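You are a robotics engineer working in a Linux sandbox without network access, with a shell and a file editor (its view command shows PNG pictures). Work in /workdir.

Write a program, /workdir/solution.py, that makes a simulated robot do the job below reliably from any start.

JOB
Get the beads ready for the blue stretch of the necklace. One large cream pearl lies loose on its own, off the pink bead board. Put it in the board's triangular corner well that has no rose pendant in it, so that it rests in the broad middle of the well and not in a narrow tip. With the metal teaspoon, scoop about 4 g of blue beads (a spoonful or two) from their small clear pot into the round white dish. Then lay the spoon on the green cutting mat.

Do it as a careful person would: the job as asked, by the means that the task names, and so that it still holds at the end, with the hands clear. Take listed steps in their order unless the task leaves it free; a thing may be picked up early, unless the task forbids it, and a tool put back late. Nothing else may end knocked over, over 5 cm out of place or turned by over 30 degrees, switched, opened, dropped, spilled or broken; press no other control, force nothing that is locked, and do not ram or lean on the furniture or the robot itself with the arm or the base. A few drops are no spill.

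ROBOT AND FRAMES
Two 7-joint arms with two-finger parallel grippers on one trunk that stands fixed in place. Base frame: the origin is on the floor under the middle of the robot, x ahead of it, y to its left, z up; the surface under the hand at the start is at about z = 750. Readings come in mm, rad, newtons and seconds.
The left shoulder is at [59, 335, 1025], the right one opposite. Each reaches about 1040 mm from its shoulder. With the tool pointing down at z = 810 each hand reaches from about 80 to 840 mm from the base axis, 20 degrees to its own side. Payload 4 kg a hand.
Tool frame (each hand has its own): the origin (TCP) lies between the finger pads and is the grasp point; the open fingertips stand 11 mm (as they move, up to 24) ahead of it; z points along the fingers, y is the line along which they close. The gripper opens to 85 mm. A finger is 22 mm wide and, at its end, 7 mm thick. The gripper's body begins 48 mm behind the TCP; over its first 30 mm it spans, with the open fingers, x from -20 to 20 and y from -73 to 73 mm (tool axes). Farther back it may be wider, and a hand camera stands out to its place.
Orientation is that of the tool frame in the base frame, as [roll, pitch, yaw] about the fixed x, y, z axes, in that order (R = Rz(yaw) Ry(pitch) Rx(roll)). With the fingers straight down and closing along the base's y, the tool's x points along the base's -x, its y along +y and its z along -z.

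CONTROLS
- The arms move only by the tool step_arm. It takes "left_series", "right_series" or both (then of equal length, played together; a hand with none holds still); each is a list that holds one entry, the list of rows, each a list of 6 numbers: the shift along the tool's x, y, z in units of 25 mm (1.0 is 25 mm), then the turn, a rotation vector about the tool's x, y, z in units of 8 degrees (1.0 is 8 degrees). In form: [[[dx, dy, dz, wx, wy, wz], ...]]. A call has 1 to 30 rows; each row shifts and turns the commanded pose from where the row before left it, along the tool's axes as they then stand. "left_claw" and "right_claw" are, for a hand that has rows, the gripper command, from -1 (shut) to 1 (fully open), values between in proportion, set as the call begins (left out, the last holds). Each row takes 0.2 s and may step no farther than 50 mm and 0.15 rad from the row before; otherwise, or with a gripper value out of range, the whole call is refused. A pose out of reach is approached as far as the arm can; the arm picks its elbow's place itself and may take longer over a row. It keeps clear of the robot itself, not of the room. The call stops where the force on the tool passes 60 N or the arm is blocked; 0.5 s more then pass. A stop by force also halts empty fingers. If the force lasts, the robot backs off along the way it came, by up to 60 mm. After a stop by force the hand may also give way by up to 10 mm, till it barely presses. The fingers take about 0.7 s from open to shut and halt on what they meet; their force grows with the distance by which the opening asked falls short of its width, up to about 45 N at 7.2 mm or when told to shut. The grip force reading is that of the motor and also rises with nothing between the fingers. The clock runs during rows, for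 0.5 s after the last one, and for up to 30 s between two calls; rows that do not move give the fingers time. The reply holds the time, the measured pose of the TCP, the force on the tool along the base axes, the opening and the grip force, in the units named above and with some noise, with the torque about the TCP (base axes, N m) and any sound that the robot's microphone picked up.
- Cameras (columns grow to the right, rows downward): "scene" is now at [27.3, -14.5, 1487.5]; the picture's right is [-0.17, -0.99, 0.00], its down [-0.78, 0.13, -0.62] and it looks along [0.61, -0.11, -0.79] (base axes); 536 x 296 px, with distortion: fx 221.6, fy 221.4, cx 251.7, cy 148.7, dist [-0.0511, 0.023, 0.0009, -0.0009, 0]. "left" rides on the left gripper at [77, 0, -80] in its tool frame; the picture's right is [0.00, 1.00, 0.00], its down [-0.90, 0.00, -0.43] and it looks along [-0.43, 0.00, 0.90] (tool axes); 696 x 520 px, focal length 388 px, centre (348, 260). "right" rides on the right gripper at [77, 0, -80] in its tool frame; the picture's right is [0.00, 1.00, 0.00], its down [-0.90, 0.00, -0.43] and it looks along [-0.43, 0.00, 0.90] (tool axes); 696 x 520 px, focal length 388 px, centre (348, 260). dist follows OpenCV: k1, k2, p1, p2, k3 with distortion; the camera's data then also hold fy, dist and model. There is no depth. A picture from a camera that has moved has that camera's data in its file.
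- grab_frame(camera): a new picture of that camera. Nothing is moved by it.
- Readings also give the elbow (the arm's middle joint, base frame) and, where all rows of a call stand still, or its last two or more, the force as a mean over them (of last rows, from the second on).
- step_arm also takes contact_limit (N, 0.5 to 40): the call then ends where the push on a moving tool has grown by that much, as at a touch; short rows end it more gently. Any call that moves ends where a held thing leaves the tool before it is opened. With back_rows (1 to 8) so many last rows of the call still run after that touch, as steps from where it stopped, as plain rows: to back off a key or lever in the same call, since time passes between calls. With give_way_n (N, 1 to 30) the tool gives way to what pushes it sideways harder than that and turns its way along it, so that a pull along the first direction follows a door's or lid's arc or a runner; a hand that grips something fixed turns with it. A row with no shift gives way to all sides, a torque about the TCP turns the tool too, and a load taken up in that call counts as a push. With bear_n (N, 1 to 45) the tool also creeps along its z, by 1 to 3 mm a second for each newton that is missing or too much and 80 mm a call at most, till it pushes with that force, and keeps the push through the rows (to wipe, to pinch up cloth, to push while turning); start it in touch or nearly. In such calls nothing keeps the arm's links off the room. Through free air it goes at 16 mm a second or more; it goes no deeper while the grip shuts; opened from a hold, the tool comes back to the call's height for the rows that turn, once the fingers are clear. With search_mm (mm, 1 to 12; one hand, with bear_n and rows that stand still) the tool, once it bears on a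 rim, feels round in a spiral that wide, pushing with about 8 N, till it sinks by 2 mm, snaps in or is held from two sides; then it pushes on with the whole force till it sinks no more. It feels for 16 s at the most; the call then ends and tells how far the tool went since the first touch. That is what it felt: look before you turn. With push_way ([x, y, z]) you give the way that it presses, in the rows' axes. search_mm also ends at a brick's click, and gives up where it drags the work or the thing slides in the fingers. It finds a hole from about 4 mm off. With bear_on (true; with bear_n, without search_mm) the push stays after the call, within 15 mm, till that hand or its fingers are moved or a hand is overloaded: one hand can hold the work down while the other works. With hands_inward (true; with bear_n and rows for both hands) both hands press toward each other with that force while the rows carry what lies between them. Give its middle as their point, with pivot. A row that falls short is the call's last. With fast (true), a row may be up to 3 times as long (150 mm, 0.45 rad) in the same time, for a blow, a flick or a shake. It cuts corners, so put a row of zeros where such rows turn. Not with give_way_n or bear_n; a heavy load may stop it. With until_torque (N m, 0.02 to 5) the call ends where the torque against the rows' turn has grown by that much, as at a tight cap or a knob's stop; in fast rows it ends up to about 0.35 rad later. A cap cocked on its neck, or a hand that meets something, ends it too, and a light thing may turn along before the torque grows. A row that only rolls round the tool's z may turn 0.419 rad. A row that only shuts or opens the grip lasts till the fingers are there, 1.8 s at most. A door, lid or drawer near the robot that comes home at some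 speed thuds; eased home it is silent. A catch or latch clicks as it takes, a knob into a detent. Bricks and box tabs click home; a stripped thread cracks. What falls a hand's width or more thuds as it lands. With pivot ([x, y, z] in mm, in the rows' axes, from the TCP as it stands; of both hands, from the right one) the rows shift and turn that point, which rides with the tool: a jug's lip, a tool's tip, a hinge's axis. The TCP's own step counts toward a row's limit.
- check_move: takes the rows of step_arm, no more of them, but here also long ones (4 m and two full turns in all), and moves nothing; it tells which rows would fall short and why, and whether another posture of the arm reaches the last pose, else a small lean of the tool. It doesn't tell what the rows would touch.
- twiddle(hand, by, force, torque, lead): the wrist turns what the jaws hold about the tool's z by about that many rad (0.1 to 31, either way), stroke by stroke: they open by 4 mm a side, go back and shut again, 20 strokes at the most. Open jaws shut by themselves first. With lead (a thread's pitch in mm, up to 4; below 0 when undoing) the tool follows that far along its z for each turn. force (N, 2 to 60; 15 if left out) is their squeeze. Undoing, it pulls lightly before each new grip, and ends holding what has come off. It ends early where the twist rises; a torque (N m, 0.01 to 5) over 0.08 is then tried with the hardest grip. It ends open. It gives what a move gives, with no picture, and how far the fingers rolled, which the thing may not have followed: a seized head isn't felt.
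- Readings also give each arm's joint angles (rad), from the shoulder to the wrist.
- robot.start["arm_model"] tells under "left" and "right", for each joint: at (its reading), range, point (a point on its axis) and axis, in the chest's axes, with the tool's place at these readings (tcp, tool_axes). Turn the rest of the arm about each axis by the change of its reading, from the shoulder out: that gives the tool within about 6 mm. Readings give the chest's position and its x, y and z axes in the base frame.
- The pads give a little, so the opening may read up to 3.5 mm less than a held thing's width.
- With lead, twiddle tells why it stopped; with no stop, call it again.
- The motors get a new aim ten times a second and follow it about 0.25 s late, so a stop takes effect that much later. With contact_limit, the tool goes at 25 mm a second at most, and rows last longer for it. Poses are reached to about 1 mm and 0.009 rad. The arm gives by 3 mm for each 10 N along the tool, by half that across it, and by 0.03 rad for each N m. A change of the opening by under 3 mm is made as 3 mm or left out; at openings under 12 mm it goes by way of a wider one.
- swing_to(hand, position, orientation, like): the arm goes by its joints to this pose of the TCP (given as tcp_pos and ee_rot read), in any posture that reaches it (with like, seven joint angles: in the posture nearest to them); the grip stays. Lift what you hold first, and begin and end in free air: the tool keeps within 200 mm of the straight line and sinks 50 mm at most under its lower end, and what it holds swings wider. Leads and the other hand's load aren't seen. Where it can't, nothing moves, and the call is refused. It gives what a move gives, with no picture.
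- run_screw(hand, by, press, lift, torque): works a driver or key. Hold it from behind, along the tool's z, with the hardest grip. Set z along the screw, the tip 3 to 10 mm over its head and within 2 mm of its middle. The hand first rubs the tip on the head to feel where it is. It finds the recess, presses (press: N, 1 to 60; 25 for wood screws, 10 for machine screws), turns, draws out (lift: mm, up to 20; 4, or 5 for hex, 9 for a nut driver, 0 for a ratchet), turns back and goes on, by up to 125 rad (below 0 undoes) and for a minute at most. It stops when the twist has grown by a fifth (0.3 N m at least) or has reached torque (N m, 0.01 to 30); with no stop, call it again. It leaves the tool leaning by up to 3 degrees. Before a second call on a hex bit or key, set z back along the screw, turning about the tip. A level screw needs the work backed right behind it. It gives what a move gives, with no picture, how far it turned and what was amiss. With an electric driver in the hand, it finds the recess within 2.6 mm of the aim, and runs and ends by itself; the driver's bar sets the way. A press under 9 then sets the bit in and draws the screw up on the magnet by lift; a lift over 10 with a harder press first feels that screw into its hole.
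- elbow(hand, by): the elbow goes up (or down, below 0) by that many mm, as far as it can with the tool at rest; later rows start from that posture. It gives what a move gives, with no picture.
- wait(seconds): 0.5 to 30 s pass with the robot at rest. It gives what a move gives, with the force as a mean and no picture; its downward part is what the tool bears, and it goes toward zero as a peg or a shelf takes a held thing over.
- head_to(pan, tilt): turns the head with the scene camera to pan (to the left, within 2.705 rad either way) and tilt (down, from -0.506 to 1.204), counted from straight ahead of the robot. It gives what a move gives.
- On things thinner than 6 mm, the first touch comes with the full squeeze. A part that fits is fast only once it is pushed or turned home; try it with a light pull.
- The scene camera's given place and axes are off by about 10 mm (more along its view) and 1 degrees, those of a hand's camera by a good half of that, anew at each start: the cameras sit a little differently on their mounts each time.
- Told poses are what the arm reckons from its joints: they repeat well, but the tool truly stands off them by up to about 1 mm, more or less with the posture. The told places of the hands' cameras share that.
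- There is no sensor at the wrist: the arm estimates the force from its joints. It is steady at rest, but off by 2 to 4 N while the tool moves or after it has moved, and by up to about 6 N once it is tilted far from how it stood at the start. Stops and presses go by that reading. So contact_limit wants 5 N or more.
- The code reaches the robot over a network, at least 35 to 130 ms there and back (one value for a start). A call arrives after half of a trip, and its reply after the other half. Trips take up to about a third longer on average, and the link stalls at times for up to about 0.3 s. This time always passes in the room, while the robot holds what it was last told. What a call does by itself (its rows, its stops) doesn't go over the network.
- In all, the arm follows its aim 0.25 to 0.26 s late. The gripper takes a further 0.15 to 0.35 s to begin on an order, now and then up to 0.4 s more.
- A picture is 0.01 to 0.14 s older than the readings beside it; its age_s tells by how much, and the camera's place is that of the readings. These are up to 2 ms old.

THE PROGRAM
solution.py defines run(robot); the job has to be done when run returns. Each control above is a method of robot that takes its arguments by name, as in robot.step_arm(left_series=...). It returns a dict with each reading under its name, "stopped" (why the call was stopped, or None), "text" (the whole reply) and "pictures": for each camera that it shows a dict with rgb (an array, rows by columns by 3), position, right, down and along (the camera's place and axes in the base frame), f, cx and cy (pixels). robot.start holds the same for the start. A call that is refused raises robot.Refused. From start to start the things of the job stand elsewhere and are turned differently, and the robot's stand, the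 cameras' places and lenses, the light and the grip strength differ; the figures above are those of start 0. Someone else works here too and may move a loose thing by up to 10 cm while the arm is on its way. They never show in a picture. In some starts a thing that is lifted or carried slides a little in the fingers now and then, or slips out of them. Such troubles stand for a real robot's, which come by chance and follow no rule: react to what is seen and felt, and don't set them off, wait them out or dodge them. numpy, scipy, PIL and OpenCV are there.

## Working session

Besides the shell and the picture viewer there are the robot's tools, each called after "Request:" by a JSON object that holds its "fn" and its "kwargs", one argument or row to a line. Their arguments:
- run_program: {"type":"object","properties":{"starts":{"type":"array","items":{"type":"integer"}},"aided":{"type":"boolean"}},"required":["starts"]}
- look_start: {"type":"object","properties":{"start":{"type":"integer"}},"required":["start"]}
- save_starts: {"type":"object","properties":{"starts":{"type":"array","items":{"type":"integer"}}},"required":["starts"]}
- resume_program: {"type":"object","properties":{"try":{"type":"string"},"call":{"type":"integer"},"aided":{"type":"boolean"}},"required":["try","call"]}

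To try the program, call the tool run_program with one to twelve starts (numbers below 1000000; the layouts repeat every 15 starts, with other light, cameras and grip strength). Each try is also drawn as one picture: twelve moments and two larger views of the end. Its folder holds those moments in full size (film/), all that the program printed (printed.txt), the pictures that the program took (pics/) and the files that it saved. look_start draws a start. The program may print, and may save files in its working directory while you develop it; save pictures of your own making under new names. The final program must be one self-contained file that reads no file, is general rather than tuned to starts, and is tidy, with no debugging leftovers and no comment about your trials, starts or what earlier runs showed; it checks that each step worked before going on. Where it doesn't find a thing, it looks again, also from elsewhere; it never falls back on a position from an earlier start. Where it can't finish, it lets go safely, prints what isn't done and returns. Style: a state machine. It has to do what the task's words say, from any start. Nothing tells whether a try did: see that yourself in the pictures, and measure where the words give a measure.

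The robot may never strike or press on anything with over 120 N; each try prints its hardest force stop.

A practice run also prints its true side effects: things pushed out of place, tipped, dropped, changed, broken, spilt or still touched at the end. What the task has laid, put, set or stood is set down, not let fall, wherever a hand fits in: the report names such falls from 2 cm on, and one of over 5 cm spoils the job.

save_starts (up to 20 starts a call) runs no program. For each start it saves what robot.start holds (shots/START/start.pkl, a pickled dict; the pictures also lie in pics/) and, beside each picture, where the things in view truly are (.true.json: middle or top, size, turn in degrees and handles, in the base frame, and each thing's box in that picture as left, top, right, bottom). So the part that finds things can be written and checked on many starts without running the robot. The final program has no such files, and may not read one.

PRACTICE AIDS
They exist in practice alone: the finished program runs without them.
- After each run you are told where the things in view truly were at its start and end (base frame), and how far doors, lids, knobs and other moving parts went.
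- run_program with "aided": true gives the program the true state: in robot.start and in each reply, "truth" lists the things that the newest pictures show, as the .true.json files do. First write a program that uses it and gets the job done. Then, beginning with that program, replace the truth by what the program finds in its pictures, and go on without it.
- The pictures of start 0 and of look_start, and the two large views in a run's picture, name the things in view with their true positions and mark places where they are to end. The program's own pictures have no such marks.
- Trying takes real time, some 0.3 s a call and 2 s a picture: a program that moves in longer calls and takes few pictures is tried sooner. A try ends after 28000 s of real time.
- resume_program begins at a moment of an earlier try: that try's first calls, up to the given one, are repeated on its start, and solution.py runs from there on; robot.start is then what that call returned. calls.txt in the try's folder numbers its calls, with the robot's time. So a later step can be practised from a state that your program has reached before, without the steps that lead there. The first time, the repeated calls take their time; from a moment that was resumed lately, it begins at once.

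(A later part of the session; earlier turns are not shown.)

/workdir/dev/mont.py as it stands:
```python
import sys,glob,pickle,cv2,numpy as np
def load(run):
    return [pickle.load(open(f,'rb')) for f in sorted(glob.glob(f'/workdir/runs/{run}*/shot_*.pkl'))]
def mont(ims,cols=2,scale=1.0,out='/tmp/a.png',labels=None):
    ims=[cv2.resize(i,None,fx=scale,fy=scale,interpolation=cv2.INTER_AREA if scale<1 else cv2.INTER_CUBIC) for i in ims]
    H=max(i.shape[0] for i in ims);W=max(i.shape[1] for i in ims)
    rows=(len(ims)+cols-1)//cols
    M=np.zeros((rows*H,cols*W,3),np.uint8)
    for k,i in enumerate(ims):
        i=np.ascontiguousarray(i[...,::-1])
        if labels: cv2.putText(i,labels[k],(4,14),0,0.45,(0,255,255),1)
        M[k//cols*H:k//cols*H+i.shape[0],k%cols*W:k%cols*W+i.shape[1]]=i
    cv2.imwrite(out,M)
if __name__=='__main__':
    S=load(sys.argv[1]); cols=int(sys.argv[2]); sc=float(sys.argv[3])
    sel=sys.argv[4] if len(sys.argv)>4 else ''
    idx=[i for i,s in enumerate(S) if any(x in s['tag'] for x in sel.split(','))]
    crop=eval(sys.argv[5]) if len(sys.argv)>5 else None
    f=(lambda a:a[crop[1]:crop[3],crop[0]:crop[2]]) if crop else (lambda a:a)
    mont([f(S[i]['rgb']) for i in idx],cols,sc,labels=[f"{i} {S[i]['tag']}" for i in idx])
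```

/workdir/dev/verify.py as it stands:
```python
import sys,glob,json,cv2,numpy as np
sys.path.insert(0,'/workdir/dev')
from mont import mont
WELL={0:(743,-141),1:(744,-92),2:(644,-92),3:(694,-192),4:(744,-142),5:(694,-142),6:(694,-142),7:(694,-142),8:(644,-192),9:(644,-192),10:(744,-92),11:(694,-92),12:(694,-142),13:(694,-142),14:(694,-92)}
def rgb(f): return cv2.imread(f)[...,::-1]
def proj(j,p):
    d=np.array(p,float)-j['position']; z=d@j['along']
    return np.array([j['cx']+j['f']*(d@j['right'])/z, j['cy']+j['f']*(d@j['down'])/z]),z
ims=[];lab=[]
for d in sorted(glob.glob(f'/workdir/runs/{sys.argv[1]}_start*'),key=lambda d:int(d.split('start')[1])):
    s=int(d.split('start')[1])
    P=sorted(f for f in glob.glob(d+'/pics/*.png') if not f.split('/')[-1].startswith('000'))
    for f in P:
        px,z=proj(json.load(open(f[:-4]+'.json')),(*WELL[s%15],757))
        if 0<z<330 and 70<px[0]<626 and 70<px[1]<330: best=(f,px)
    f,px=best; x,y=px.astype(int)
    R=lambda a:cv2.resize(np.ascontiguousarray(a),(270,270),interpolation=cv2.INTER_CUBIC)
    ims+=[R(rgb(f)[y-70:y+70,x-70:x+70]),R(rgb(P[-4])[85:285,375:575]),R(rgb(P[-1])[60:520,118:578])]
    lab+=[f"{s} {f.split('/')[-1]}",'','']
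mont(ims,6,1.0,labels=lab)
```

View /tmp/a.png

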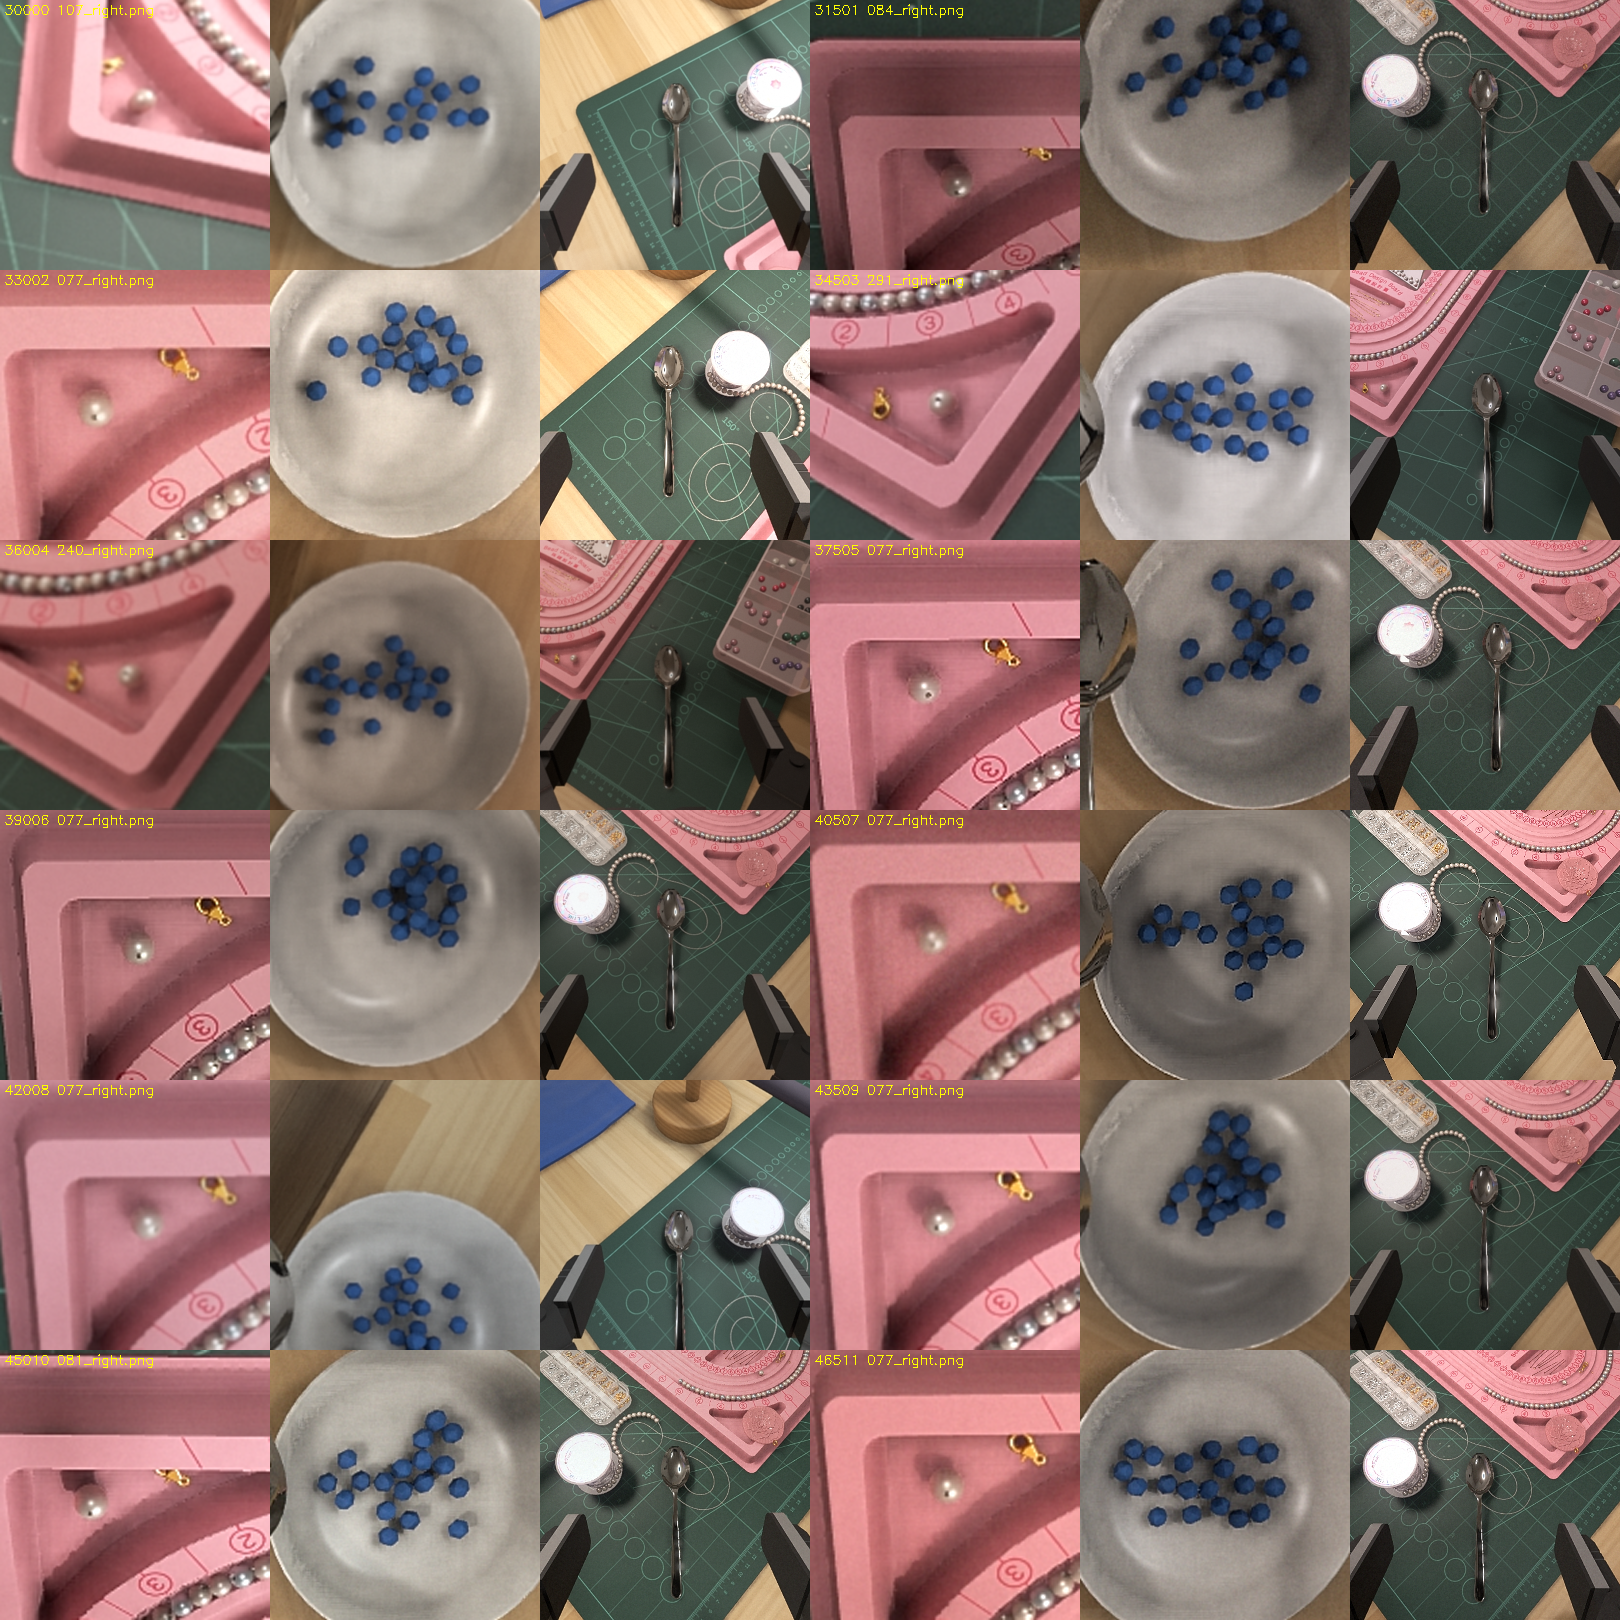

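Request:
{"fn": "run_program", "kwargs": {
  "starts": [60012,61513,63014,75012,76513,78014,90001,91503,93004,94508,96000,97511]
}}

```text
start 60012: the program ran to its end; ended at 258 s after 159 calls; force stops 0; side effects: none; picture: runs/035_start60012/film.png
truly, at the start (base frame, mm): 8 mm cream pearl bead middle [550.0, -210.0, 754.0], turned -90.0 degrees; bead board corner well top [694.0, -142.0, 755.0], turned -90.0 degrees; teaspoon middle [458.0, 217.0, 757.0], turned 172.0 degrees; pot of blue beads middle [545.0, -22.0, 780.0], turned 163.0 degrees; sorting dish middle [517.0, 114.0, 766.0], turned 82.0 degrees; cutting mat middle [818.0, -50.0, 751.0], turned -90.0 degrees; rose pendant middle [680.0, 16.0, 769.0], turned -90.0 degrees; beading line spool middle [771.0, 166.0, 773.0], turned -90.0 degrees; 4 mm silver ring lid middle [819.0, 123.0, 767.0], turned to -0.0 degrees (shut 0.0, open 105.0); 4 mm gold ring lid middle [819.0, 91.0, 767.0], turned to -0.0 degrees (shut 0.0, open 105.0)
truly, at the end (base frame, mm): 8 mm cream pearl bead middle [694.0, -144.0, 759.0], turned -91.0 degrees; bead board corner well top [695.0, -144.0, 755.0], turned -89.0 degrees; teaspoon middle [681.0, 144.0, 760.0], turned -45.0 degrees; pot of blue beads middle [545.0, -24.0, 780.0], turned 163.0 degrees; sorting dish middle [517.0, 114.0, 766.0], turned 82.0 degrees; cutting mat middle [818.0, -50.0, 751.0], turned -90.0 degrees
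truly, parts that move: 4 mm silver ring lid turns from 0 (shut) to 105 (open) degrees: -0 at the start, -0 to -0 on the way, -0 at the end; 4 mm gold ring lid turns from 0 (shut) to 105 (open) degrees: -0 at the start, -0 to -0 on the way, -0 at the end; 5 mm silver ring lid turns from 0 (shut) to 105 (open) degrees: -0 at the start, -0 to -0 on the way, -0 at the end; 5 mm gold ring lid turns from 0 (shut) to 105 (open) degrees: -0 at the start, -0 to -0 on the way, -0 at the end; 6 mm silver ring lid turns from 0 (shut) to 105 (open) degrees: -0 at the start, -0 to -0 on the way, -0 at the end; 6 mm gold ring lid turns from 0 (shut) to 105 (open) degrees: -0 at the start, -0 to -0 on the way, -0 at the end; 7 mm silver ring lid turns from 0 (shut) to 105 (open) degrees: -0 at the start, -0 to -0 on the way, -0 at the end; beading line end turns from 0 (shut) to 150 (open) degrees: 0 at the start, 0 to 0 on the way, 0 at the end
The job is done; the dish holds 16 beads, about 3.7 g.

start 61513: the program ran to its end; ended at 265 s after 161 calls; force stops 0; side effects: none; picture: runs/035_start61513/film.png
truly, at the start (base frame, mm): 8 mm cream pearl bead middle [550.0, -210.0, 754.0], turned -90.0 degrees; bead board corner well top [694.0, -142.0, 755.0], turned -90.0 degrees; teaspoon middle [491.0, 348.0, 757.0], turned -10.0 degrees; pot of blue beads middle [534.0, -27.0, 780.0], turned -6.0 degrees; sorting dish middle [490.0, 90.0, 766.0], turned -90.0 degrees; cutting mat middle [818.0, -50.0, 751.0], turned -90.0 degrees; beading line spool middle [771.0, 166.0, 773.0], turned -90.0 degrees; rose pendant middle [680.0, 15.0, 769.0], turned -90.0 degrees; cream pearl bead middle [694.0, -42.0, 766.0], turned -69.0 degrees; gold lobster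 clasp middle [721.0, -74.0, 766.0], turned -76.0 degrees; 4 mm silver ring lid middle [819.0, 123.0, 767.0], turned to -0.0 degrees (shut 0.0, open 105.0); pliers middle [678.0, -488.0, 758.0], turned -20.0 degrees; microfibre cloth middle [708.0, 483.0, 753.0], its own corners [[603.0, 581.0, 754.0], [608.0, 384.0, 753.0], [806.0, 388.0, 753.0], [802.0, 585.0, 754.0]], 100% lying open; 4 mm gold ring lid middle [819.0, 91.0, 767.0], turned to -0.0 degrees (shut 0.0, open 105.0); bangle stand middle [849.0, 268.0, 808.0], turned -90.0 degrees; 8 mm purple pearl bead middle [800.0, -334.0, 758.0], turned -86.0 degrees
truly, at the end (base frame, mm): bead board corner well top [694.0, -144.0, 755.0], turned -89.0 degrees; teaspoon middle [665.0, 162.0, 760.0], turned 60.0 degrees; pot of blue beads middle [534.0, -27.0, 780.0], turned -9.0 degrees; sorting dish middle [490.0, 90.0, 766.0], turned -90.0 degrees; cutting mat middle [818.0, -50.0, 751.0], turned -90.0 degrees
truly, parts that move: 4 mm silver ring lid turns from 0 (shut) to 105 (open) degrees: -0 at the start, -0 to -0 on the way, -0 at the end; 4 mm gold ring lid turns from 0 (shut) to 105 (open) degrees: -0 at the start, -0 to -0 on the way, -0 at the end; 5 mm silver ring lid turns from 0 (shut) to 105 (open) degrees: -0 at the start, -0 to -0 on the way, -0 at the end; 5 mm gold ring lid turns from 0 (shut) to 105 (open) degrees: -0 at the start, -0 to -0 on the way, -0 at the end; 6 mm silver ring lid turns from 0 (shut) to 105 (open) degrees: -0 at the start, -0 to -0 on the way, -0 at the end; 6 mm gold ring lid turns from 0 (shut) to 105 (open) degrees: -0 at the start, -0 to -0 on the way, -0 at the end; 7 mm silver ring lid turns from 0 (shut) to 105 (open) degrees: -0 at the start, -0 to -0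 on the way, -0 at the end; beading line end turns from 0 (shut) to 150 (open) degrees: 0 at the start, 0 to 0 on the way, 0 at the end
The job is done; the dish holds 16 beads, about 3.7 g.

start 63014: the program ran to its end; ended at 273 s after 162 calls; force stops 0; side effects: none; picture: runs/035_start63014/film.png
truly, at the start (base frame, mm): 8 mm cream pearl bead middle [550.0, -160.0, 754.0], turned -90.0 degrees; bead board corner well top [694.0, -92.0, 755.0], turned -90.0 degrees; teaspoon middle [447.0, 290.0, 757.0], turned 168.0 degrees; pot of blue beads middle [437.0, -37.0, 780.0], turned 52.0 degrees; sorting dish middle [522.0, 120.0, 766.0], turned -168.0 degrees; cutting mat middle [818.0, 0.0, 751.0], turned -90.0 degrees; rose pendant middle [680.0, 65.0, 769.0], turned -90.0 degrees; beading line spool middle [771.0, 216.0, 773.0], turned -90.0 degrees
truly, at the end (base frame, mm): 8 mm cream pearl bead middle [693.0, -94.0, 759.0], turned -90.0 degrees; bead board corner well top [694.0, -94.0, 755.0], turned -89.0 degrees; teaspoon middle [682.0, 195.0, 760.0], turned -45.0 degrees; pot of blue beads middle [437.0, -37.0, 780.0], turned 49.0 degrees; sorting dish middle [522.0, 120.0, 766.0], turned -168.0 degrees; cutting mat middle [818.0, 0.0, 751.0], turned -90.0 degrees
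truly, parts that move: 4 mm silver ring lid turns from 0 (shut) to 105 (open) degrees: -0 at the start, -0 to -0 on the way, -0 at the end; 4 mm gold ring lid turns from 0 (shut) to 105 (open) degrees: -0 at the start, -0 to -0 on the way, -0 at the end; 5 mm silver ring lid turns from 0 (shut) to 105 (open) degrees: -0 at the start, -0 to -0 on the way, -0 at the end; 5 mm gold ring lid turns from 0 (shut) to 105 (open) degrees: -0 at the start, -0 to -0 on the way, -0 at the end; 6 mm silver ring lid turns from 0 (shut) to 105 (open) degrees: -0 at the start, -0 to -0 on the way, -0 at the end; 6 mm gold ring lid turns from 0 (shut) to 105 (open) degrees: -0 at the start, -0 to -0 on the way, -0 at the end; 7 mm silver ring lid turns from 0 (shut) to 105 (open) degrees: -0 at the start, -0 to -0 on the way, -0 at the end
The job is done; the dish holds 18 beads, about 4.1 g.

start 75012: the program ran to its end; ended at 277 s after 167 calls; force stops 0; side effects: none; picture: runs/035_start75012/film.png
truly, at the start (base frame, mm): 8 mm cream pearl bead middle [550.0, -210.0, 754.0], turned -90.0 degrees; bead board corner well top [694.0, -142.0, 755.0], turned -90.0 degrees; teaspoon middle [458.0, 217.0, 757.0], turned 172.0 degrees; pot of blue beads middle [545.0, -22.0, 780.0], turned 163.0 degrees; sorting dish middle [517.0, 114.0, 766.0], turned 81.0 degrees; cutting mat middle [818.0, -50.0, 751.0], turned -90.0 degrees; rose pendant middle [680.0, 15.0, 769.0], turned -90.0 degrees; pliers middle [678.0, -488.0, 758.0], turned -20.0 degrees; 8 mm purple pearl bead middle [800.0, -334.0, 758.0], turned -86.0 degrees; 8 mm purple pearl bead middle [806.0, -357.0, 758.0], turned -139.0 degrees
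truly, at the end (base frame, mm): 8 mm cream pearl bead middle [691.0, -143.0, 759.0], turned -90.0 degrees; bead board corner well top [694.0, -143.0, 755.0], turned -90.0 degrees; teaspoon middle [682.0, 144.0, 760.0], turned -45.0 degrees; pot of blue beads middle [544.0, -21.0, 780.0], turned 159.0 degrees; sorting dish middle [517.0, 114.0, 766.0], turned 81.0 degrees; cutting mat middle [818.0, -50.0, 751.0], turned -90.0 degrees
truly, parts that move: 4 mm silver ring lid turns from 0 (shut) to 105 (open) degrees: -0 at the start, -0 to -0 on the way, -0 at the end; 4 mm gold ring lid turns from 0 (shut) to 105 (open) degrees: -0 at the start, -0 to -0 on the way, -0 at the end; 5 mm silver ring lid turns from 0 (shut) to 105 (open) degrees: -0 at the start, -0 to -0 on the way, -0 at the end; 5 mm gold ring lid turns from 0 (shut) to 105 (open) degrees: -0 at the start, -0 to -0 on the way, -0 at the end; 6 mm silver ring lid turns from 0 (shut) to 105 (open) degrees: -0 at the start, -0 to -0 on the way, -0 at the end; 6 mm gold ring lid turns from 0 (shut) to 105 (open) degrees: -0 at the start, -0 to -0 on the way, -0 at the end; 7 mm silver ring lid turns from 0 (shut) to 105 (open) degrees: -0 at the start, -0 to -0 on the way, -0 at the end; beading line end turns from 0 (shut) to 150 (open) degrees: 0 at the start, 0 to 0 on the way, 0 at the end
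The job is done; the dish holds 16 beads, about 3.7 g.

start 76513: the program ran to its end; ended at 304 s after 180 calls; force stops 0; side effects: none; picture: runs/035_start76513/film.png
truly, at the start (base frame, mm): 8 mm cream pearl bead middle [550.0, -210.0, 754.0], turned -90.0 degrees; bead board corner well top [694.0, -142.0, 755.0], turned -90.0 degrees; teaspoon middle [491.0, 348.0, 757.0], turned -10.0 degrees; pot of blue beads middle [534.0, -27.0, 780.0], turned -6.0 degrees; sorting dish middle [490.0, 90.0, 766.0], turned -90.0 degrees; cutting mat middle [818.0, -50.0, 751.0], turned -90.0 degrees; rose pendant middle [680.0, 15.0, 769.0], turned -90.0 degrees; beading line spool middle [771.0, 166.0, 773.0], turned -90.0 degrees; cream pearl bead middle [694.0, -42.0, 766.0], turned -69.0 degrees; cream pearl bead middle [694.0, -48.0, 766.0], turned -162.0 degrees; cream pearl bead middle [693.0, -53.0, 766.0], turned -145.0 degrees; cream pearl bead middle [693.0, -59.0, 766.0], turned 0.0 degrees; cream pearl bead middle [694.0, -70.0, 766.0], turned -1.0 degrees; 4 mm silver ring lid middle [819.0, 123.0, 767.0], turned to -0.0 degrees (shut 0.0, open 105.0); blue pearl bead middle [695.0, -76.0, 766.0], turned -80.0 degrees; 4 mm gold ring lid middle [819.0, 91.0, 767.0], turned to -0.0 degrees (shut 0.0, open 105.0)
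truly, at the end (base frame, mm): bead board corner well top [694.0, -142.0, 755.0], turned -90.0 degrees; teaspoon middle [666.0, 161.0, 760.0], turned 60.0 degrees; pot of blue beads middle [534.0, -29.0, 780.0], turned -4.0 degrees; sorting dish middle [490.0, 90.0, 766.0], turned -90.0 degrees; cutting mat middle [818.0, -50.0, 751.0], turned -90.0 degrees
truly, parts that move: 4 mm silver ring lid turns from 0 (shut) to 105 (open) degrees: -0 at the start, -0 to -0 on the way, -0 at the end; 4 mm gold ring lid turns from 0 (shut) to 105 (open) degrees: -0 at the start, -0 to -0 on the way, -0 at the end; 5 mm silver ring lid turns from 0 (shut) to 105 (open) degrees: -0 at the start, -0 to -0 on the way, -0 at the end; 5 mm gold ring lid turns from 0 (shut) to 105 (open) degrees: -0 at the start, -0 to -0 on the way, -0 at the end; 6 mm silver ring lid turns from 0 (shut) to 105 (open) degrees: -0 at the start, -0 to -0 on the way, -0 at the end; 6 mm gold ring lid turns from 0 (shut) to 105 (open) degrees: -0 at the start, -0 to -0 on the way, -0 at the end; 7 mm silver ring lid turns from 0 (shut) to 105 (open) degrees: -0 at the start, -0 to -0 on the way, -0 at the end; beading line end turns from 0 (shut) to 150 (open) degrees: 0 at the start, 0 to 0 on the way, 0 at the end
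The job is done; the dish holds 17 beads, about 3.9 g.

start 78014: the program ran to its end; ended at 277 s after 162 calls; force stops 0; side effects: none; picture: runs/035_start78014/film.png
truly, at the start (base frame, mm): 8 mm cream pearl bead middle [550.0, -160.0, 754.0], turned -90.0 degrees; bead board corner well top [694.0, -92.0, 755.0], turned -90.0 degrees; teaspoon middle [447.0, 290.0, 757.0], turned 168.0 degrees; pot of blue beads middle [437.0, -37.0, 780.0], turned 52.0 degrees; sorting dish middle [522.0, 120.0, 766.0], turned -168.0 degrees; cutting mat middle [818.0, 0.0, 751.0], turned -90.0 degrees; beading line spool middle [771.0, 216.0, 773.0], turned -90.0 degrees; rose pendant middle [680.0, 65.0, 769.0], turned -90.0 degrees; cream pearl bead middle [698.0, -37.0, 766.0], turned -100.0 degrees; cream pearl bead middle [696.0, -32.0, 766.0], turned -44.0 degrees; inner strung pearl middle [786.0, 182.0, 756.0], turned -137.0 degrees; blue pearl bead middle [695.0, -26.0, 766.0], turned -80.0 degrees; cream pearl bead middle [694.0, -20.0, 766.0], turned -1.0 degrees; inner strung pearl middle [790.0, 177.0, 756.0], turned -143.0 degrees; cream pearl bead middle [693.0, -15.0, 766.0], turned -93.0 degrees; cream pearl bead middle [693.0, -9.0, 766.0], turned 0.0 degrees
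truly, at the end (base frame, mm): 8 mm cream pearl bead middle [693.0, -93.0, 759.0], turned -90.0 degrees; bead board corner well top [694.0, -93.0, 755.0], turned -90.0 degrees; teaspoon middle [680.0, 194.0, 760.0], turned -45.0 degrees; pot of blue beads middle [439.0, -34.0, 780.0], turned 48.0 degrees; sorting dish middle [522.0, 120.0, 766.0], turned -168.0 degrees; cutting mat middle [818.0, 0.0, 751.0], turned -90.0 degrees
truly, parts that move: bead organiser lid turns from 0 (shut) to 110 (open) degrees: -0 at the start, -0 to -0 on the way, -0 at the end; 4 mm silver ring lid turns from 0 (shut) to 105 (open) degrees: -0 at the start, -0 to -0 on the way, -0 at the end; 4 mm gold ring lid turns from 0 (shut) to 105 (open) degrees: -0 at the start, -0 to -0 on the way, -0 at the end; 5 mm silver ring lid turns from 0 (shut) to 105 (open) degrees: -0 at the start, -0 to -0 on the way, -0 at the end; 5 mm gold ring lid turns from 0 (shut) to 105 (open) degrees: -0 at the start, -0 to -0 on the way, -0 at the end; 6 mm silver ring lid turns from 0 (shut) to 105 (open) degrees: -0 at the start, -0 to -0 on the way, -0 at the end; 6 mm gold ring lid turns from 0 (shut) to 105 (open) degrees: -0 at the start, -0 to -0 on the way, -0 at the end; 7 mm silver ring lid turns from 0 (shut) to 105 (open) degrees: -0 at the start, -0 to -0 on the way, -0 at the end
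The job is done; the dish holds 17 beads, about 3.9 g.

start 90001: the program ran to its end; ended at 208 s after 121 calls; force stops 0; side effects: none; picture: runs/035_start90001/film.png
truly, at the start (base frame, mm): 8 mm cream pearl bead middle [600.0, -160.0, 754.0], turned -90.0 degrees; bead board corner well top [744.0, -92.0, 755.0], turned -90.0 degrees; teaspoon middle [519.0, 431.0, 757.0], turned 120.0 degrees; pot of blue beads middle [423.0, 91.0, 780.0], turned -178.0 degrees; sorting dish middle [564.0, 126.0, 766.0], turned -16.0 degrees; cutting mat middle [868.0, 0.0, 751.0], turned -90.0 degrees; microfibre cloth middle [758.0, 533.0, 753.0], its own corners [[653.0, 631.0, 754.0], [657.0, 434.0, 753.0], [856.0, 438.0, 753.0], [851.0, 635.0, 754.0]], 100% lying open; beading line spool middle [821.0, 216.0, 773.0], turned -90.0 degrees; rose pendant middle [730.0, 66.0, 769.0], turned -90.0 degrees; bangle stand middle [899.0, 318.0, 808.0], turned -90.0 degrees
truly, at the end (base frame, mm): 8 mm cream pearl bead middle [743.0, -94.0, 759.0], turned -89.0 degrees; bead board corner well top [744.0, -94.0, 755.0], turned -89.0 degrees; teaspoon middle [730.0, 194.0, 760.0], turned -45.0 degrees; pot of blue beads middle [424.0, 93.0, 780.0], turned 178.0 degrees; sorting dish middle [564.0, 126.0, 766.0], turned -16.0 degrees; cutting mat middle [868.0, 0.0, 751.0], turned -90.0 degrees
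truly, parts that move: 4 mm silver ring lid turns from 0 (shut) to 105 (open) degrees: -0 at the start, -0 to -0 on the way, -0 at the end; 4 mm gold ring lid turns from 0 (shut) to 105 (open) degrees: -0 at the start, -0 to -0 on the way, -0 at the end; 5 mm silver ring lid turns from 0 (shut) to 105 (open) degrees: -0 at the start, -0 to -0 on the way, -0 at the end; 5 mm gold ring lid turns from 0 (shut) to 105 (open) degrees: -0 at the start, -0 to -0 on the way, -0 at the end; 6 mm silver ring lid turns from 0 (shut) to 105 (open) degrees: -0 at the start, -0 to -0 on the way, -0 at the end; 6 mm gold ring lid turns from 0 (shut) to 105 (open) degrees: -0 at the start, -0 to -0 on the way, -0 at the end; 7 mm silver ring lid turns from 0 (shut) to 105 (open) degrees: -0 at the start, -0 to -0 on the way, -0 at the end; beading line end turns from 0 (shut) to 150 (open) degrees: 0 at the start, 0 to 0 on the way, 0 at the end
The job is done; the dish holds 17 beads, about 3.9 g.

start 91503: the program ran to its end; ended at 221 s after 139 calls; force stops 0; side effects: none; picture: runs/035_start91503/film.png
truly, at the start (base frame, mm): 8 mm cream pearl bead middle [550.0, -260.0, 754.0], turned -90.0 degrees; bead board corner well top [694.0, -192.0, 755.0], turned -90.0 degrees; teaspoon middle [360.0, 374.0, 757.0], turned 113.0 degrees; pot of blue beads middle [415.0, -191.0, 780.0], turned -102.0 degrees; sorting dish middle [509.0, -13.0, 766.0], turned 46.0 degrees; cutting mat middle [818.0, -100.0, 751.0], turned -90.0 degrees; rose pendant middle [680.0, -35.0, 769.0], turned -90.0 degrees; beading line spool middle [771.0, 116.0, 773.0], turned -90.0 degrees; 4 mm silver ring lid middle [819.0, 73.0, 767.0], turned to -0.0 degrees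 (shut 0.0, open 105.0); 4 mm gold ring lid middle [819.0, 41.0, 767.0], turned to -0.0 degrees (shut 0.0, open 105.0); pliers middle [678.0, -538.0, 758.0], turned -20.0 degrees; 5 mm silver ring lid middle [840.0, 74.0, 767.0], turned to -0.0 degrees (shut 0.0, open 105.0); bangle stand middle [849.0, 218.0, 808.0], turned -90.0 degrees; 5 mm gold ring lid middle [840.0, 40.0, 767.0], turned to -0.0 degrees (shut 0.0, open 105.0); 6 mm silver ring lid middle [859.0, 74.0, 767.0], turned to -0.0 degrees (shut 0.0, open 105.0); microfibre cloth middle [708.0, 433.0, 753.0], its own corners [[603.0, 531.0, 754.0], [607.0, 334.0, 753.0], [806.0, 338.0, 753.0], [802.0, 535.0, 754.0]], 100% lying open
truly, at the end (base frame, mm): bead board corner well top [694.0, -192.0, 755.0], turned -90.0 degrees; teaspoon middle [695.0, -308.0, 760.0], turned 29.0 degrees; pot of blue beads middle [416.0, -189.0, 780.0], turned -102.0 degrees; sorting dish middle [509.0, -13.0, 766.0], turned 46.0 degrees; cutting mat middle [818.0, -100.0, 751.0], turned -90.0 degrees
truly, parts that move: 4 mm silver ring lid turns from 0 (shut) to 105 (open) degrees: -0 at the start, -0 to -0 on the way, -0 at the end; 4 mm gold ring lid turns from 0 (shut) to 105 (open) degrees: -0 at the start, -0 to -0 on the way, -0 at the end; 5 mm silver ring lid turns from 0 (shut) to 105 (open) degrees: -0 at the start, -0 to -0 on the way, -0 at the end; 5 mm gold ring lid turns from 0 (shut) to 105 (open) degrees: -0 at the start, -0 to -0 on the way, -0 at the end; 6 mm silver ring lid turns from 0 (shut) to 105 (open) degrees: -0 at the start, -0 to -0 on the way, -0 at the end; 6 mm gold ring lid turns from 0 (shut) to 105 (open) degrees: -0 at the start, -0 to -0 on the way, -0 at the end; 7 mm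 silver ring lid turns from 0 (shut) to 105 (open) degrees: -0 at the start, -0 to -0 on the way, -0 at the end; beading line end turns from 0 (shut) to 150 (open) degrees: 0 at the start, 0 to 0 on the way, 0 at the end
The job is done; the dish holds 17 beads, about 3.9 g.

start 93004: the program ran to its end; ended at 233 s after 135 calls; force stops 0; side effects: none; picture: runs/035_start93004/film.png
truly, at the start (base frame, mm): 8 mm cream pearl bead middle [600.0, -210.0, 754.0], turned -90.0 degrees; bead board corner well top [744.0, -142.0, 755.0], turned -90.0 degrees; teaspoon middle [497.0, 356.0, 757.0], turned -52.0 degrees; pot of blue beads middle [531.0, -141.0, 780.0], turned -44.0 degrees; sorting dish middle [418.0, 71.0, 766.0], turned 177.0 degrees; cutting mat middle [868.0, -50.0, 751.0], turned -90.0 degrees; rose pendant middle [730.0, 16.0, 769.0], turned -90.0 degrees; beading line spool middle [821.0, 166.0, 773.0], turned -90.0 degrees; pliers middle [728.0, -487.0, 758.0], turned -20.0 degrees; 4 mm silver ring lid middle [869.0, 123.0, 767.0], turned to -0.0 degrees (shut 0.0, open 105.0); 4 mm gold ring lid middle [869.0, 91.0, 767.0], turned to -0.0 degrees (shut 0.0, open 105.0)
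truly, at the end (base frame, mm): bead board corner well top [742.0, -141.0, 755.0], turned -90.0 degrees; teaspoon middle [746.0, -260.0, 760.0], turned 30.0 degrees; pot of blue beads middle [531.0, -140.0, 780.0], turned -47.0 degrees; sorting dish middle [418.0, 71.0, 766.0], turned 177.0 degrees; cutting mat middle [868.0, -50.0, 751.0], turned -90.0 degrees
truly, parts that move: 4 mm silver ring lid turns from 0 (shut) to 105 (open) degrees: -0 at the start, -0 to -0 on the way, -0 at the end; 4 mm gold ring lid turns from 0 (shut) to 105 (open) degrees: -0 at the start, -0 to -0 on the way, -0 at the end; 5 mm silver ring lid turns from 0 (shut) to 105 (open) degrees: -0 at the start, -0 to -0 on the way, -0 at the end; 5 mm gold ring lid turns from 0 (shut) to 105 (open) degrees: -0 at the start, -0 to -0 on the way, -0 at the end; 6 mm silver ring lid turns from 0 (shut) to 105 (open) degrees: -0 at the start, -0 to -0 on the way, -0 at the end; 6 mm gold ring lid turns from 0 (shut) to 105 (open) degrees: -0 at the start, -0 to -0 on the way, -0 at the end; 7 mm silver ring lid turns from 0 (shut) to 105 (open) degrees: -0 at the start, -0 to -0 on the way, -0 at the end; beading line end turns from 0 (shut) to 150 (open) degrees: 0 at the start, 0 to 0 on the way, 0 at the end
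The job is done; the dish holds 16 beads, about 3.7 g.

start 94508: the program ran to its end; ended at 312 s after 188 calls; force stops 0; side effects: none; picture: runs/035_start94508/film.png
truly, at the start (base frame, mm): 8 mm cream pearl bead middle [500.0, -260.0, 754.0], turned -90.0 degrees; bead board corner well top [644.0, -192.0, 755.0], turned -90.0 degrees; teaspoon middle [436.0, 312.0, 757.0], turned 2.0 degrees; pot of blue beads middle [444.0, -18.0, 780.0], turned -110.0 degrees; sorting dish middle [328.0, 134.0, 766.0], turned 172.0 degrees; cutting mat middle [768.0, -100.0, 751.0], turned -90.0 degrees; beading line spool middle [721.0, 116.0, 773.0], turned -90.0 degrees; rose pendant middle [630.0, -35.0, 769.0], turned -90.0 degrees; microfibre cloth middle [658.0, 433.0, 753.0], its own corners [[553.0, 531.0, 754.0], [557.0, 334.0, 753.0], [756.0, 338.0, 753.0], [752.0, 535.0, 754.0]], 100% lying open; bangle stand middle [799.0, 218.0, 808.0], turned -90.0 degrees; 4 mm silver ring lid middle [769.0, 73.0, 767.0], turned to -0.0 degrees (shut 0.0, open 105.0); 4 mm gold ring lid middle [769.0, 41.0, 767.0], turned to -0.0 degrees (shut 0.0, open 105.0); 5 mm silver ring lid middle [790.0, 74.0, 767.0], turned to -0.0 degrees (shut 0.0, open 105.0)
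truly, at the end (base frame, mm): bead board corner well top [645.0, -194.0, 755.0], turned -89.0 degrees; teaspoon middle [614.0, 111.0, 760.0], turned 59.0 degrees; pot of blue beads middle [443.0, -17.0, 780.0], turned -110.0 degrees; sorting dish middle [328.0, 134.0, 766.0], turned 172.0 degrees; cutting mat middle [768.0, -100.0, 751.0], turned -90.0 degrees; gift box lid middle [600.0, 720.0, 758.0], turned -94.0 degrees; pliers middle [628.0, -538.0, 758.0], turned -20.0 degrees
truly, parts that move: 4 mm silver ring lid turns from 0 (shut) to 105 (open) degrees: -0 at the start, -0 to -0 on the way, -0 at the end; 4 mm gold ring lid turns from 0 (shut) to 105 (open) degrees: -0 at the start, -0 to -0 on the way, -0 at the end; 5 mm silver ring lid turns from 0 (shut) to 105 (open) degrees: -0 at the start, -0 to -0 on the way, -0 at the end; 5 mm gold ring lid turns from 0 (shut) to 105 (open) degrees: -0 at the start, -0 to -0 on the way, -0 at the end; 6 mm silver ring lid turns from 0 (shut) to 105 (open) degrees: -0 at the start, -0 to -0 on the way, -0 at the end; 6 mm gold ring lid turns from 0 (shut) to 105 (open) degrees: -0 at the start, -0 to -0 on the way, -0 at the end; bead organiser lid turns from 0 (shut) to 110 (open) degrees: -0 at the start, -0 to -0 on the way, -0 at the end; beading line end turns from 0 (shut) to 150 (open) degrees: 0 at the start, 0 to 0 on the way, 0 at the end
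shift_spoon: the fingers missed
The job is done; the dish holds 17 beads, about 3.9 g.

start 96000: the program ran to its end; ended at 184 s after 113 calls; force stops 0; side effects: none; picture: runs/035_start96000/film.png
truly, at the start (base frame, mm): 8 mm cream pearl bead middle [600.0, -210.0, 754.0], turned -90.0 degrees; bead board corner well top [744.0, -142.0, 755.0], turned -90.0 degrees; teaspoon middle [517.0, 340.0, 757.0], turned 59.0 degrees; pot of blue beads middle [591.0, -285.0, 780.0], turned 110.0 degrees; sorting dish middle [424.0, 78.0, 766.0], turned -162.0 degrees; cutting mat middle [868.0, -50.0, 751.0], turned -90.0 degrees; rose pendant middle [730.0, 15.0, 769.0], turned -90.0 degrees; beading line spool middle [821.0, 166.0, 773.0], turned -90.0 degrees
truly, at the end (base frame, mm): bead board corner well top [741.0, -140.0, 755.0], turned -90.0 degrees; teaspoon middle [730.0, 161.0, 760.0], turned 45.0 degrees; pot of blue beads middle [590.0, -285.0, 780.0], turned 110.0 degrees; sorting dish middle [424.0, 78.0, 766.0], turned -162.0 degrees; cutting mat middle [868.0, -50.0, 751.0], turned -90.0 degrees
truly, parts that move: 4 mm silver ring lid turns from 0 (shut) to 105 (open) degrees: -0 at the start, -0 to -0 on the way, -0 at the end; 4 mm gold ring lid turns from 0 (shut) to 105 (open) degrees: -0 at the start, -0 to -0 on the way, -0 at the end; 5 mm silver ring lid turns from 0 (shut) to 105 (open) degrees: -0 at the start, -0 to -0 on the way, -0 at the end; 5 mm gold ring lid turns from 0 (shut) to 105 (open) degrees: -0 at the start, -0 to -0 on the way, -0 at the end; 6 mm silver ring lid turns from 0 (shut) to 105 (open) degrees: -0 at the start, -0 to -0 on the way, -0 at the end; 6 mm gold ring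 lid turns from 0 (shut) to 105 (open) degrees: -0 at the start, -0 to -0 on the way, -0 at the end; 7 mm silver ring lid turns from 0 (shut) to 105 (open) degrees: -0 at the start, -0 to -0 on the way, -0 at the end; beading line end turns from 0 (shut) to 150 (open) degrees: 0 at the start, 0 to 0 on the way, 0 at the end
The job is done; the dish holds 16 beads, about 3.7 g.

start 97511: the program ran to its end; ended at 260 s after 160 calls; force stops 0; side effects: none; picture: runs/035_start97511/film.png
truly, at the start (base frame, mm): 8 mm cream pearl bead middle [550.0, -160.0, 754.0], turned -90.0 degrees; bead board corner well top [694.0, -92.0, 755.0], turned -90.0 degrees; teaspoon middle [518.0, 366.0, 757.0], turned -17.0 degrees; pot of blue beads middle [470.0, 87.0, 780.0], turned -147.0 degrees; sorting dish middle [501.0, 220.0, 766.0], turned -29.0 degrees; cutting mat middle [818.0, 0.0, 751.0], turned -90.0 degrees; cream pearl bead middle [693.0, -9.0, 766.0], turned 0.0 degrees; gold lobster clasp middle [721.0, -24.0, 766.0], turned -76.0 degrees; blue pearl bead middle [695.0, 13.0, 766.0], turned -120.0 degrees; cream pearl bead middle [697.0, 19.0, 766.0], turned -74.0 degrees; blue pearl bead middle [701.0, 30.0, 766.0], turned -75.0 degrees; rose pendant middle [680.0, 65.0, 769.0], turned -90.0 degrees; inner strung pearl middle [752.0, 207.0, 757.0], turned -154.0 degrees; beading line spool middle [771.0, 216.0, 773.0], turned -90.0 degrees; cream pearl bead middle [716.0, 53.0, 766.0], turned -89.0 degrees; gold eye pin middle [763.0, -12.0, 756.0], turned 84.0 degrees
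truly, at the end (base frame, mm): 8 mm cream pearl bead middle [692.0, -94.0, 759.0], turned -90.0 degrees; bead board corner well top [694.0, -93.0, 755.0], turned -89.0 degrees; teaspoon middle [681.0, 193.0, 760.0], turned -45.0 degrees; pot of blue beads middle [468.0, 87.0, 780.0], turned -152.0 degrees; sorting dish middle [501.0, 220.0, 766.0], turned -29.0 degrees; cutting mat middle [818.0, 0.0, 751.0], turned -90.0 degrees
truly, parts that move: 4 mm silver ring lid turns from 0 (shut) to 105 (open) degrees: -0 at the start, -0 to -0 on the way, -0 at the end; 4 mm gold ring lid turns from 0 (shut) to 105 (open) degrees: -0 at the start, -0 to -0 on the way, -0 at the end; 5 mm silver ring lid turns from 0 (shut) to 105 (open) degrees: -0 at the start, -0 to -0 on the way, -0 at the end; 5 mm gold ring lid turns from 0 (shut) to 105 (open) degrees: -0 at the start, -0 to -0 on the way, -0 at the end; 6 mm silver ring lid turns from 0 (shut) to 105 (open) degrees: -0 at the start, -0 to -0 on the way, -0 at the end; 6 mm gold ring lid turns from 0 (shut) to 105 (open) degrees: -0 at the start, -0 to -0 on the way, -0 at the end; 7 mm silver ring lid turns from 0 (shut) to 105 (open) degrees: -0 at the start, -0 to -0 on the way, -0 at the end; beading line end turns from 0 (shut) to 150 (open) degrees: 0 at the start, 0 to 0 on the way, 0 at the end
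The job is done; the dish holds 17 beads, about 3.9 g.
```

```bash
cd /workdir; python3 dev/verify.py 033 && cp /tmp/a.png /tmp/b.png; python3 dev/verify.py 035; python3 -c "
import cv2,numpy as np
a,b=cv2.imread('/tmp/a.png'),cv2.imread('/tmp/b.png'); cv2.imwrite('/tmp/a.png',cv2.resize(np.vstack([a,b]),None,fx=.85,fy=.85,interpolation=cv2.INTER_AREA))"; cmp solution.py runs/035_start96000/solution.py && echo same; grep -n "open(\|pickle\|truth\|print(" solution.py
```

```text
same
1033:                print(f"{state.__name__}: {setback}")
1100:                print(f"finish: {setback}")
1102:        print("Not done: " + "; ".join(undone) + "." if undone else
```

View /tmp/a.png

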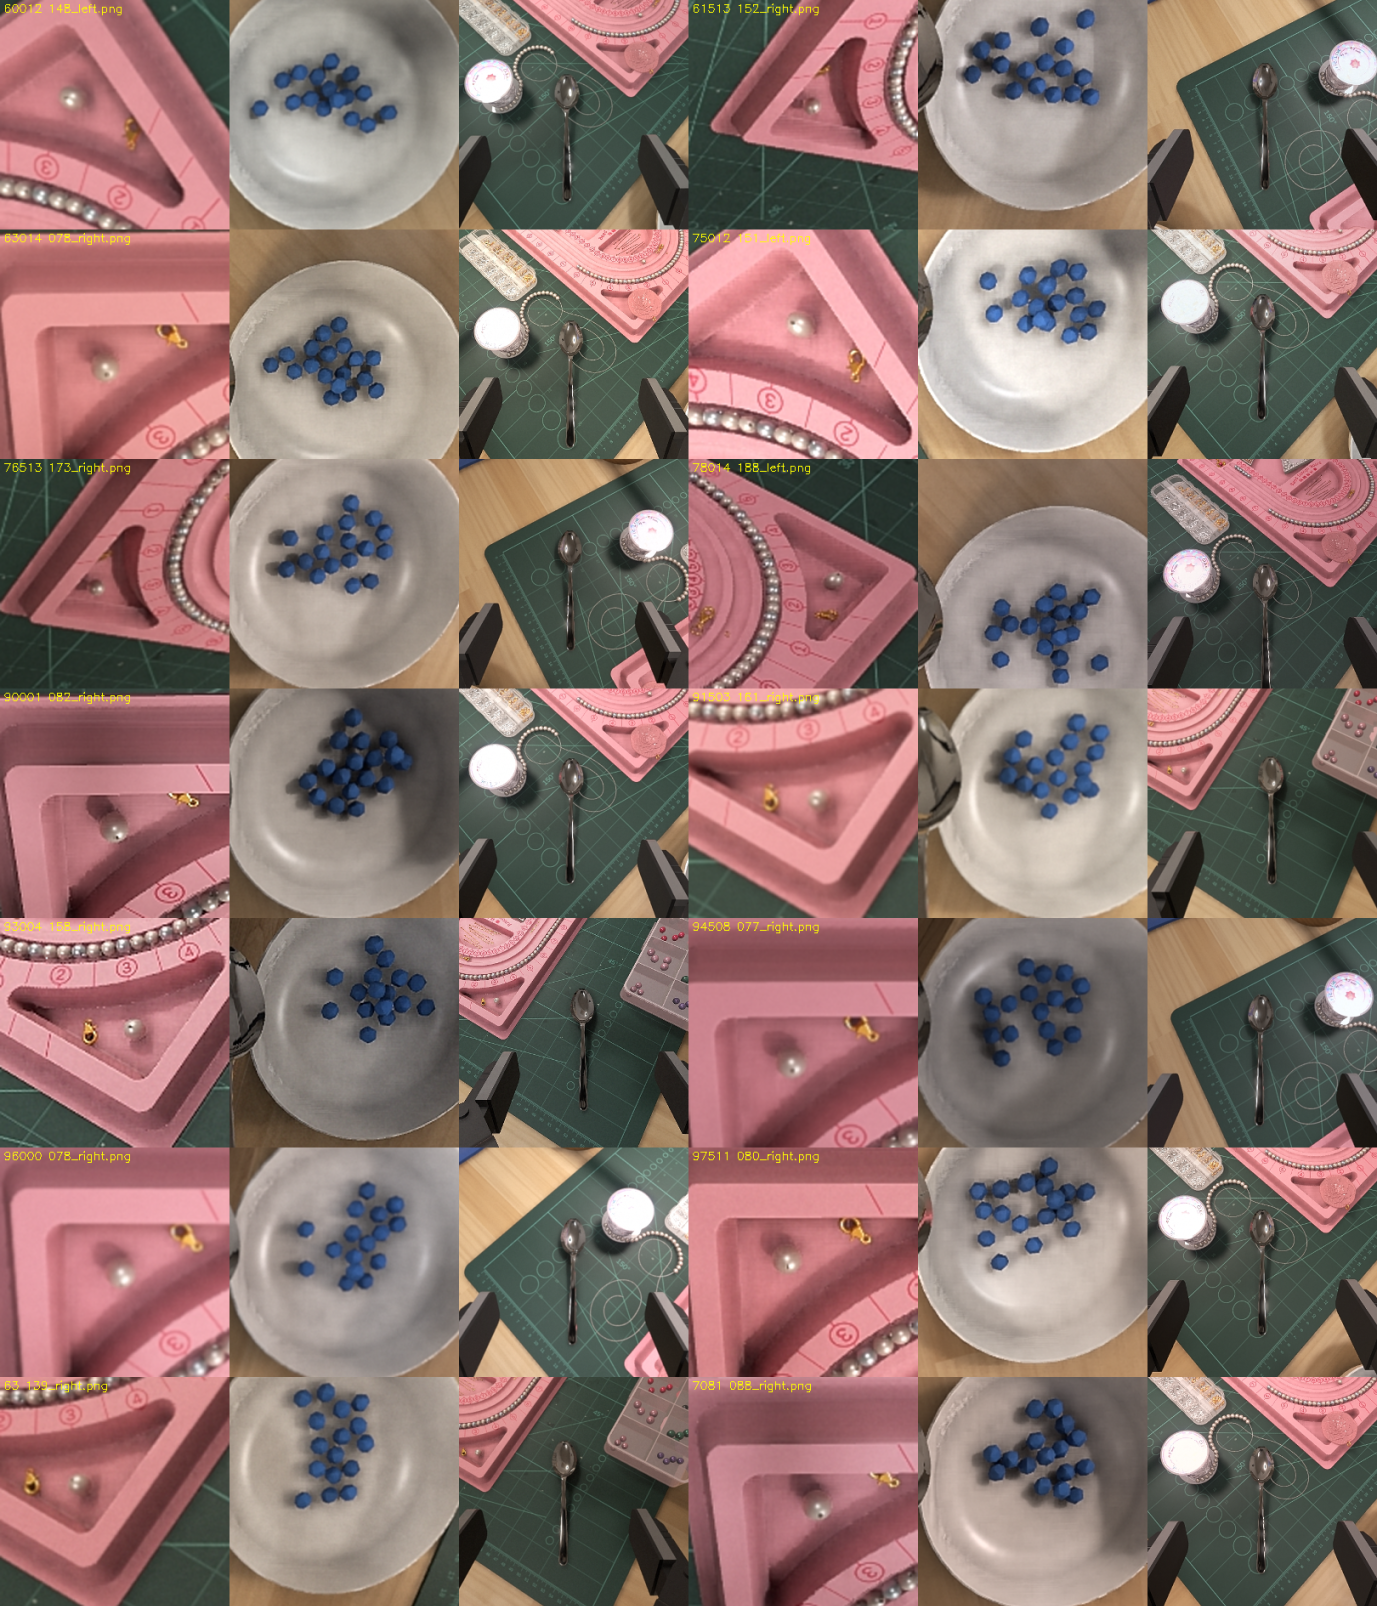

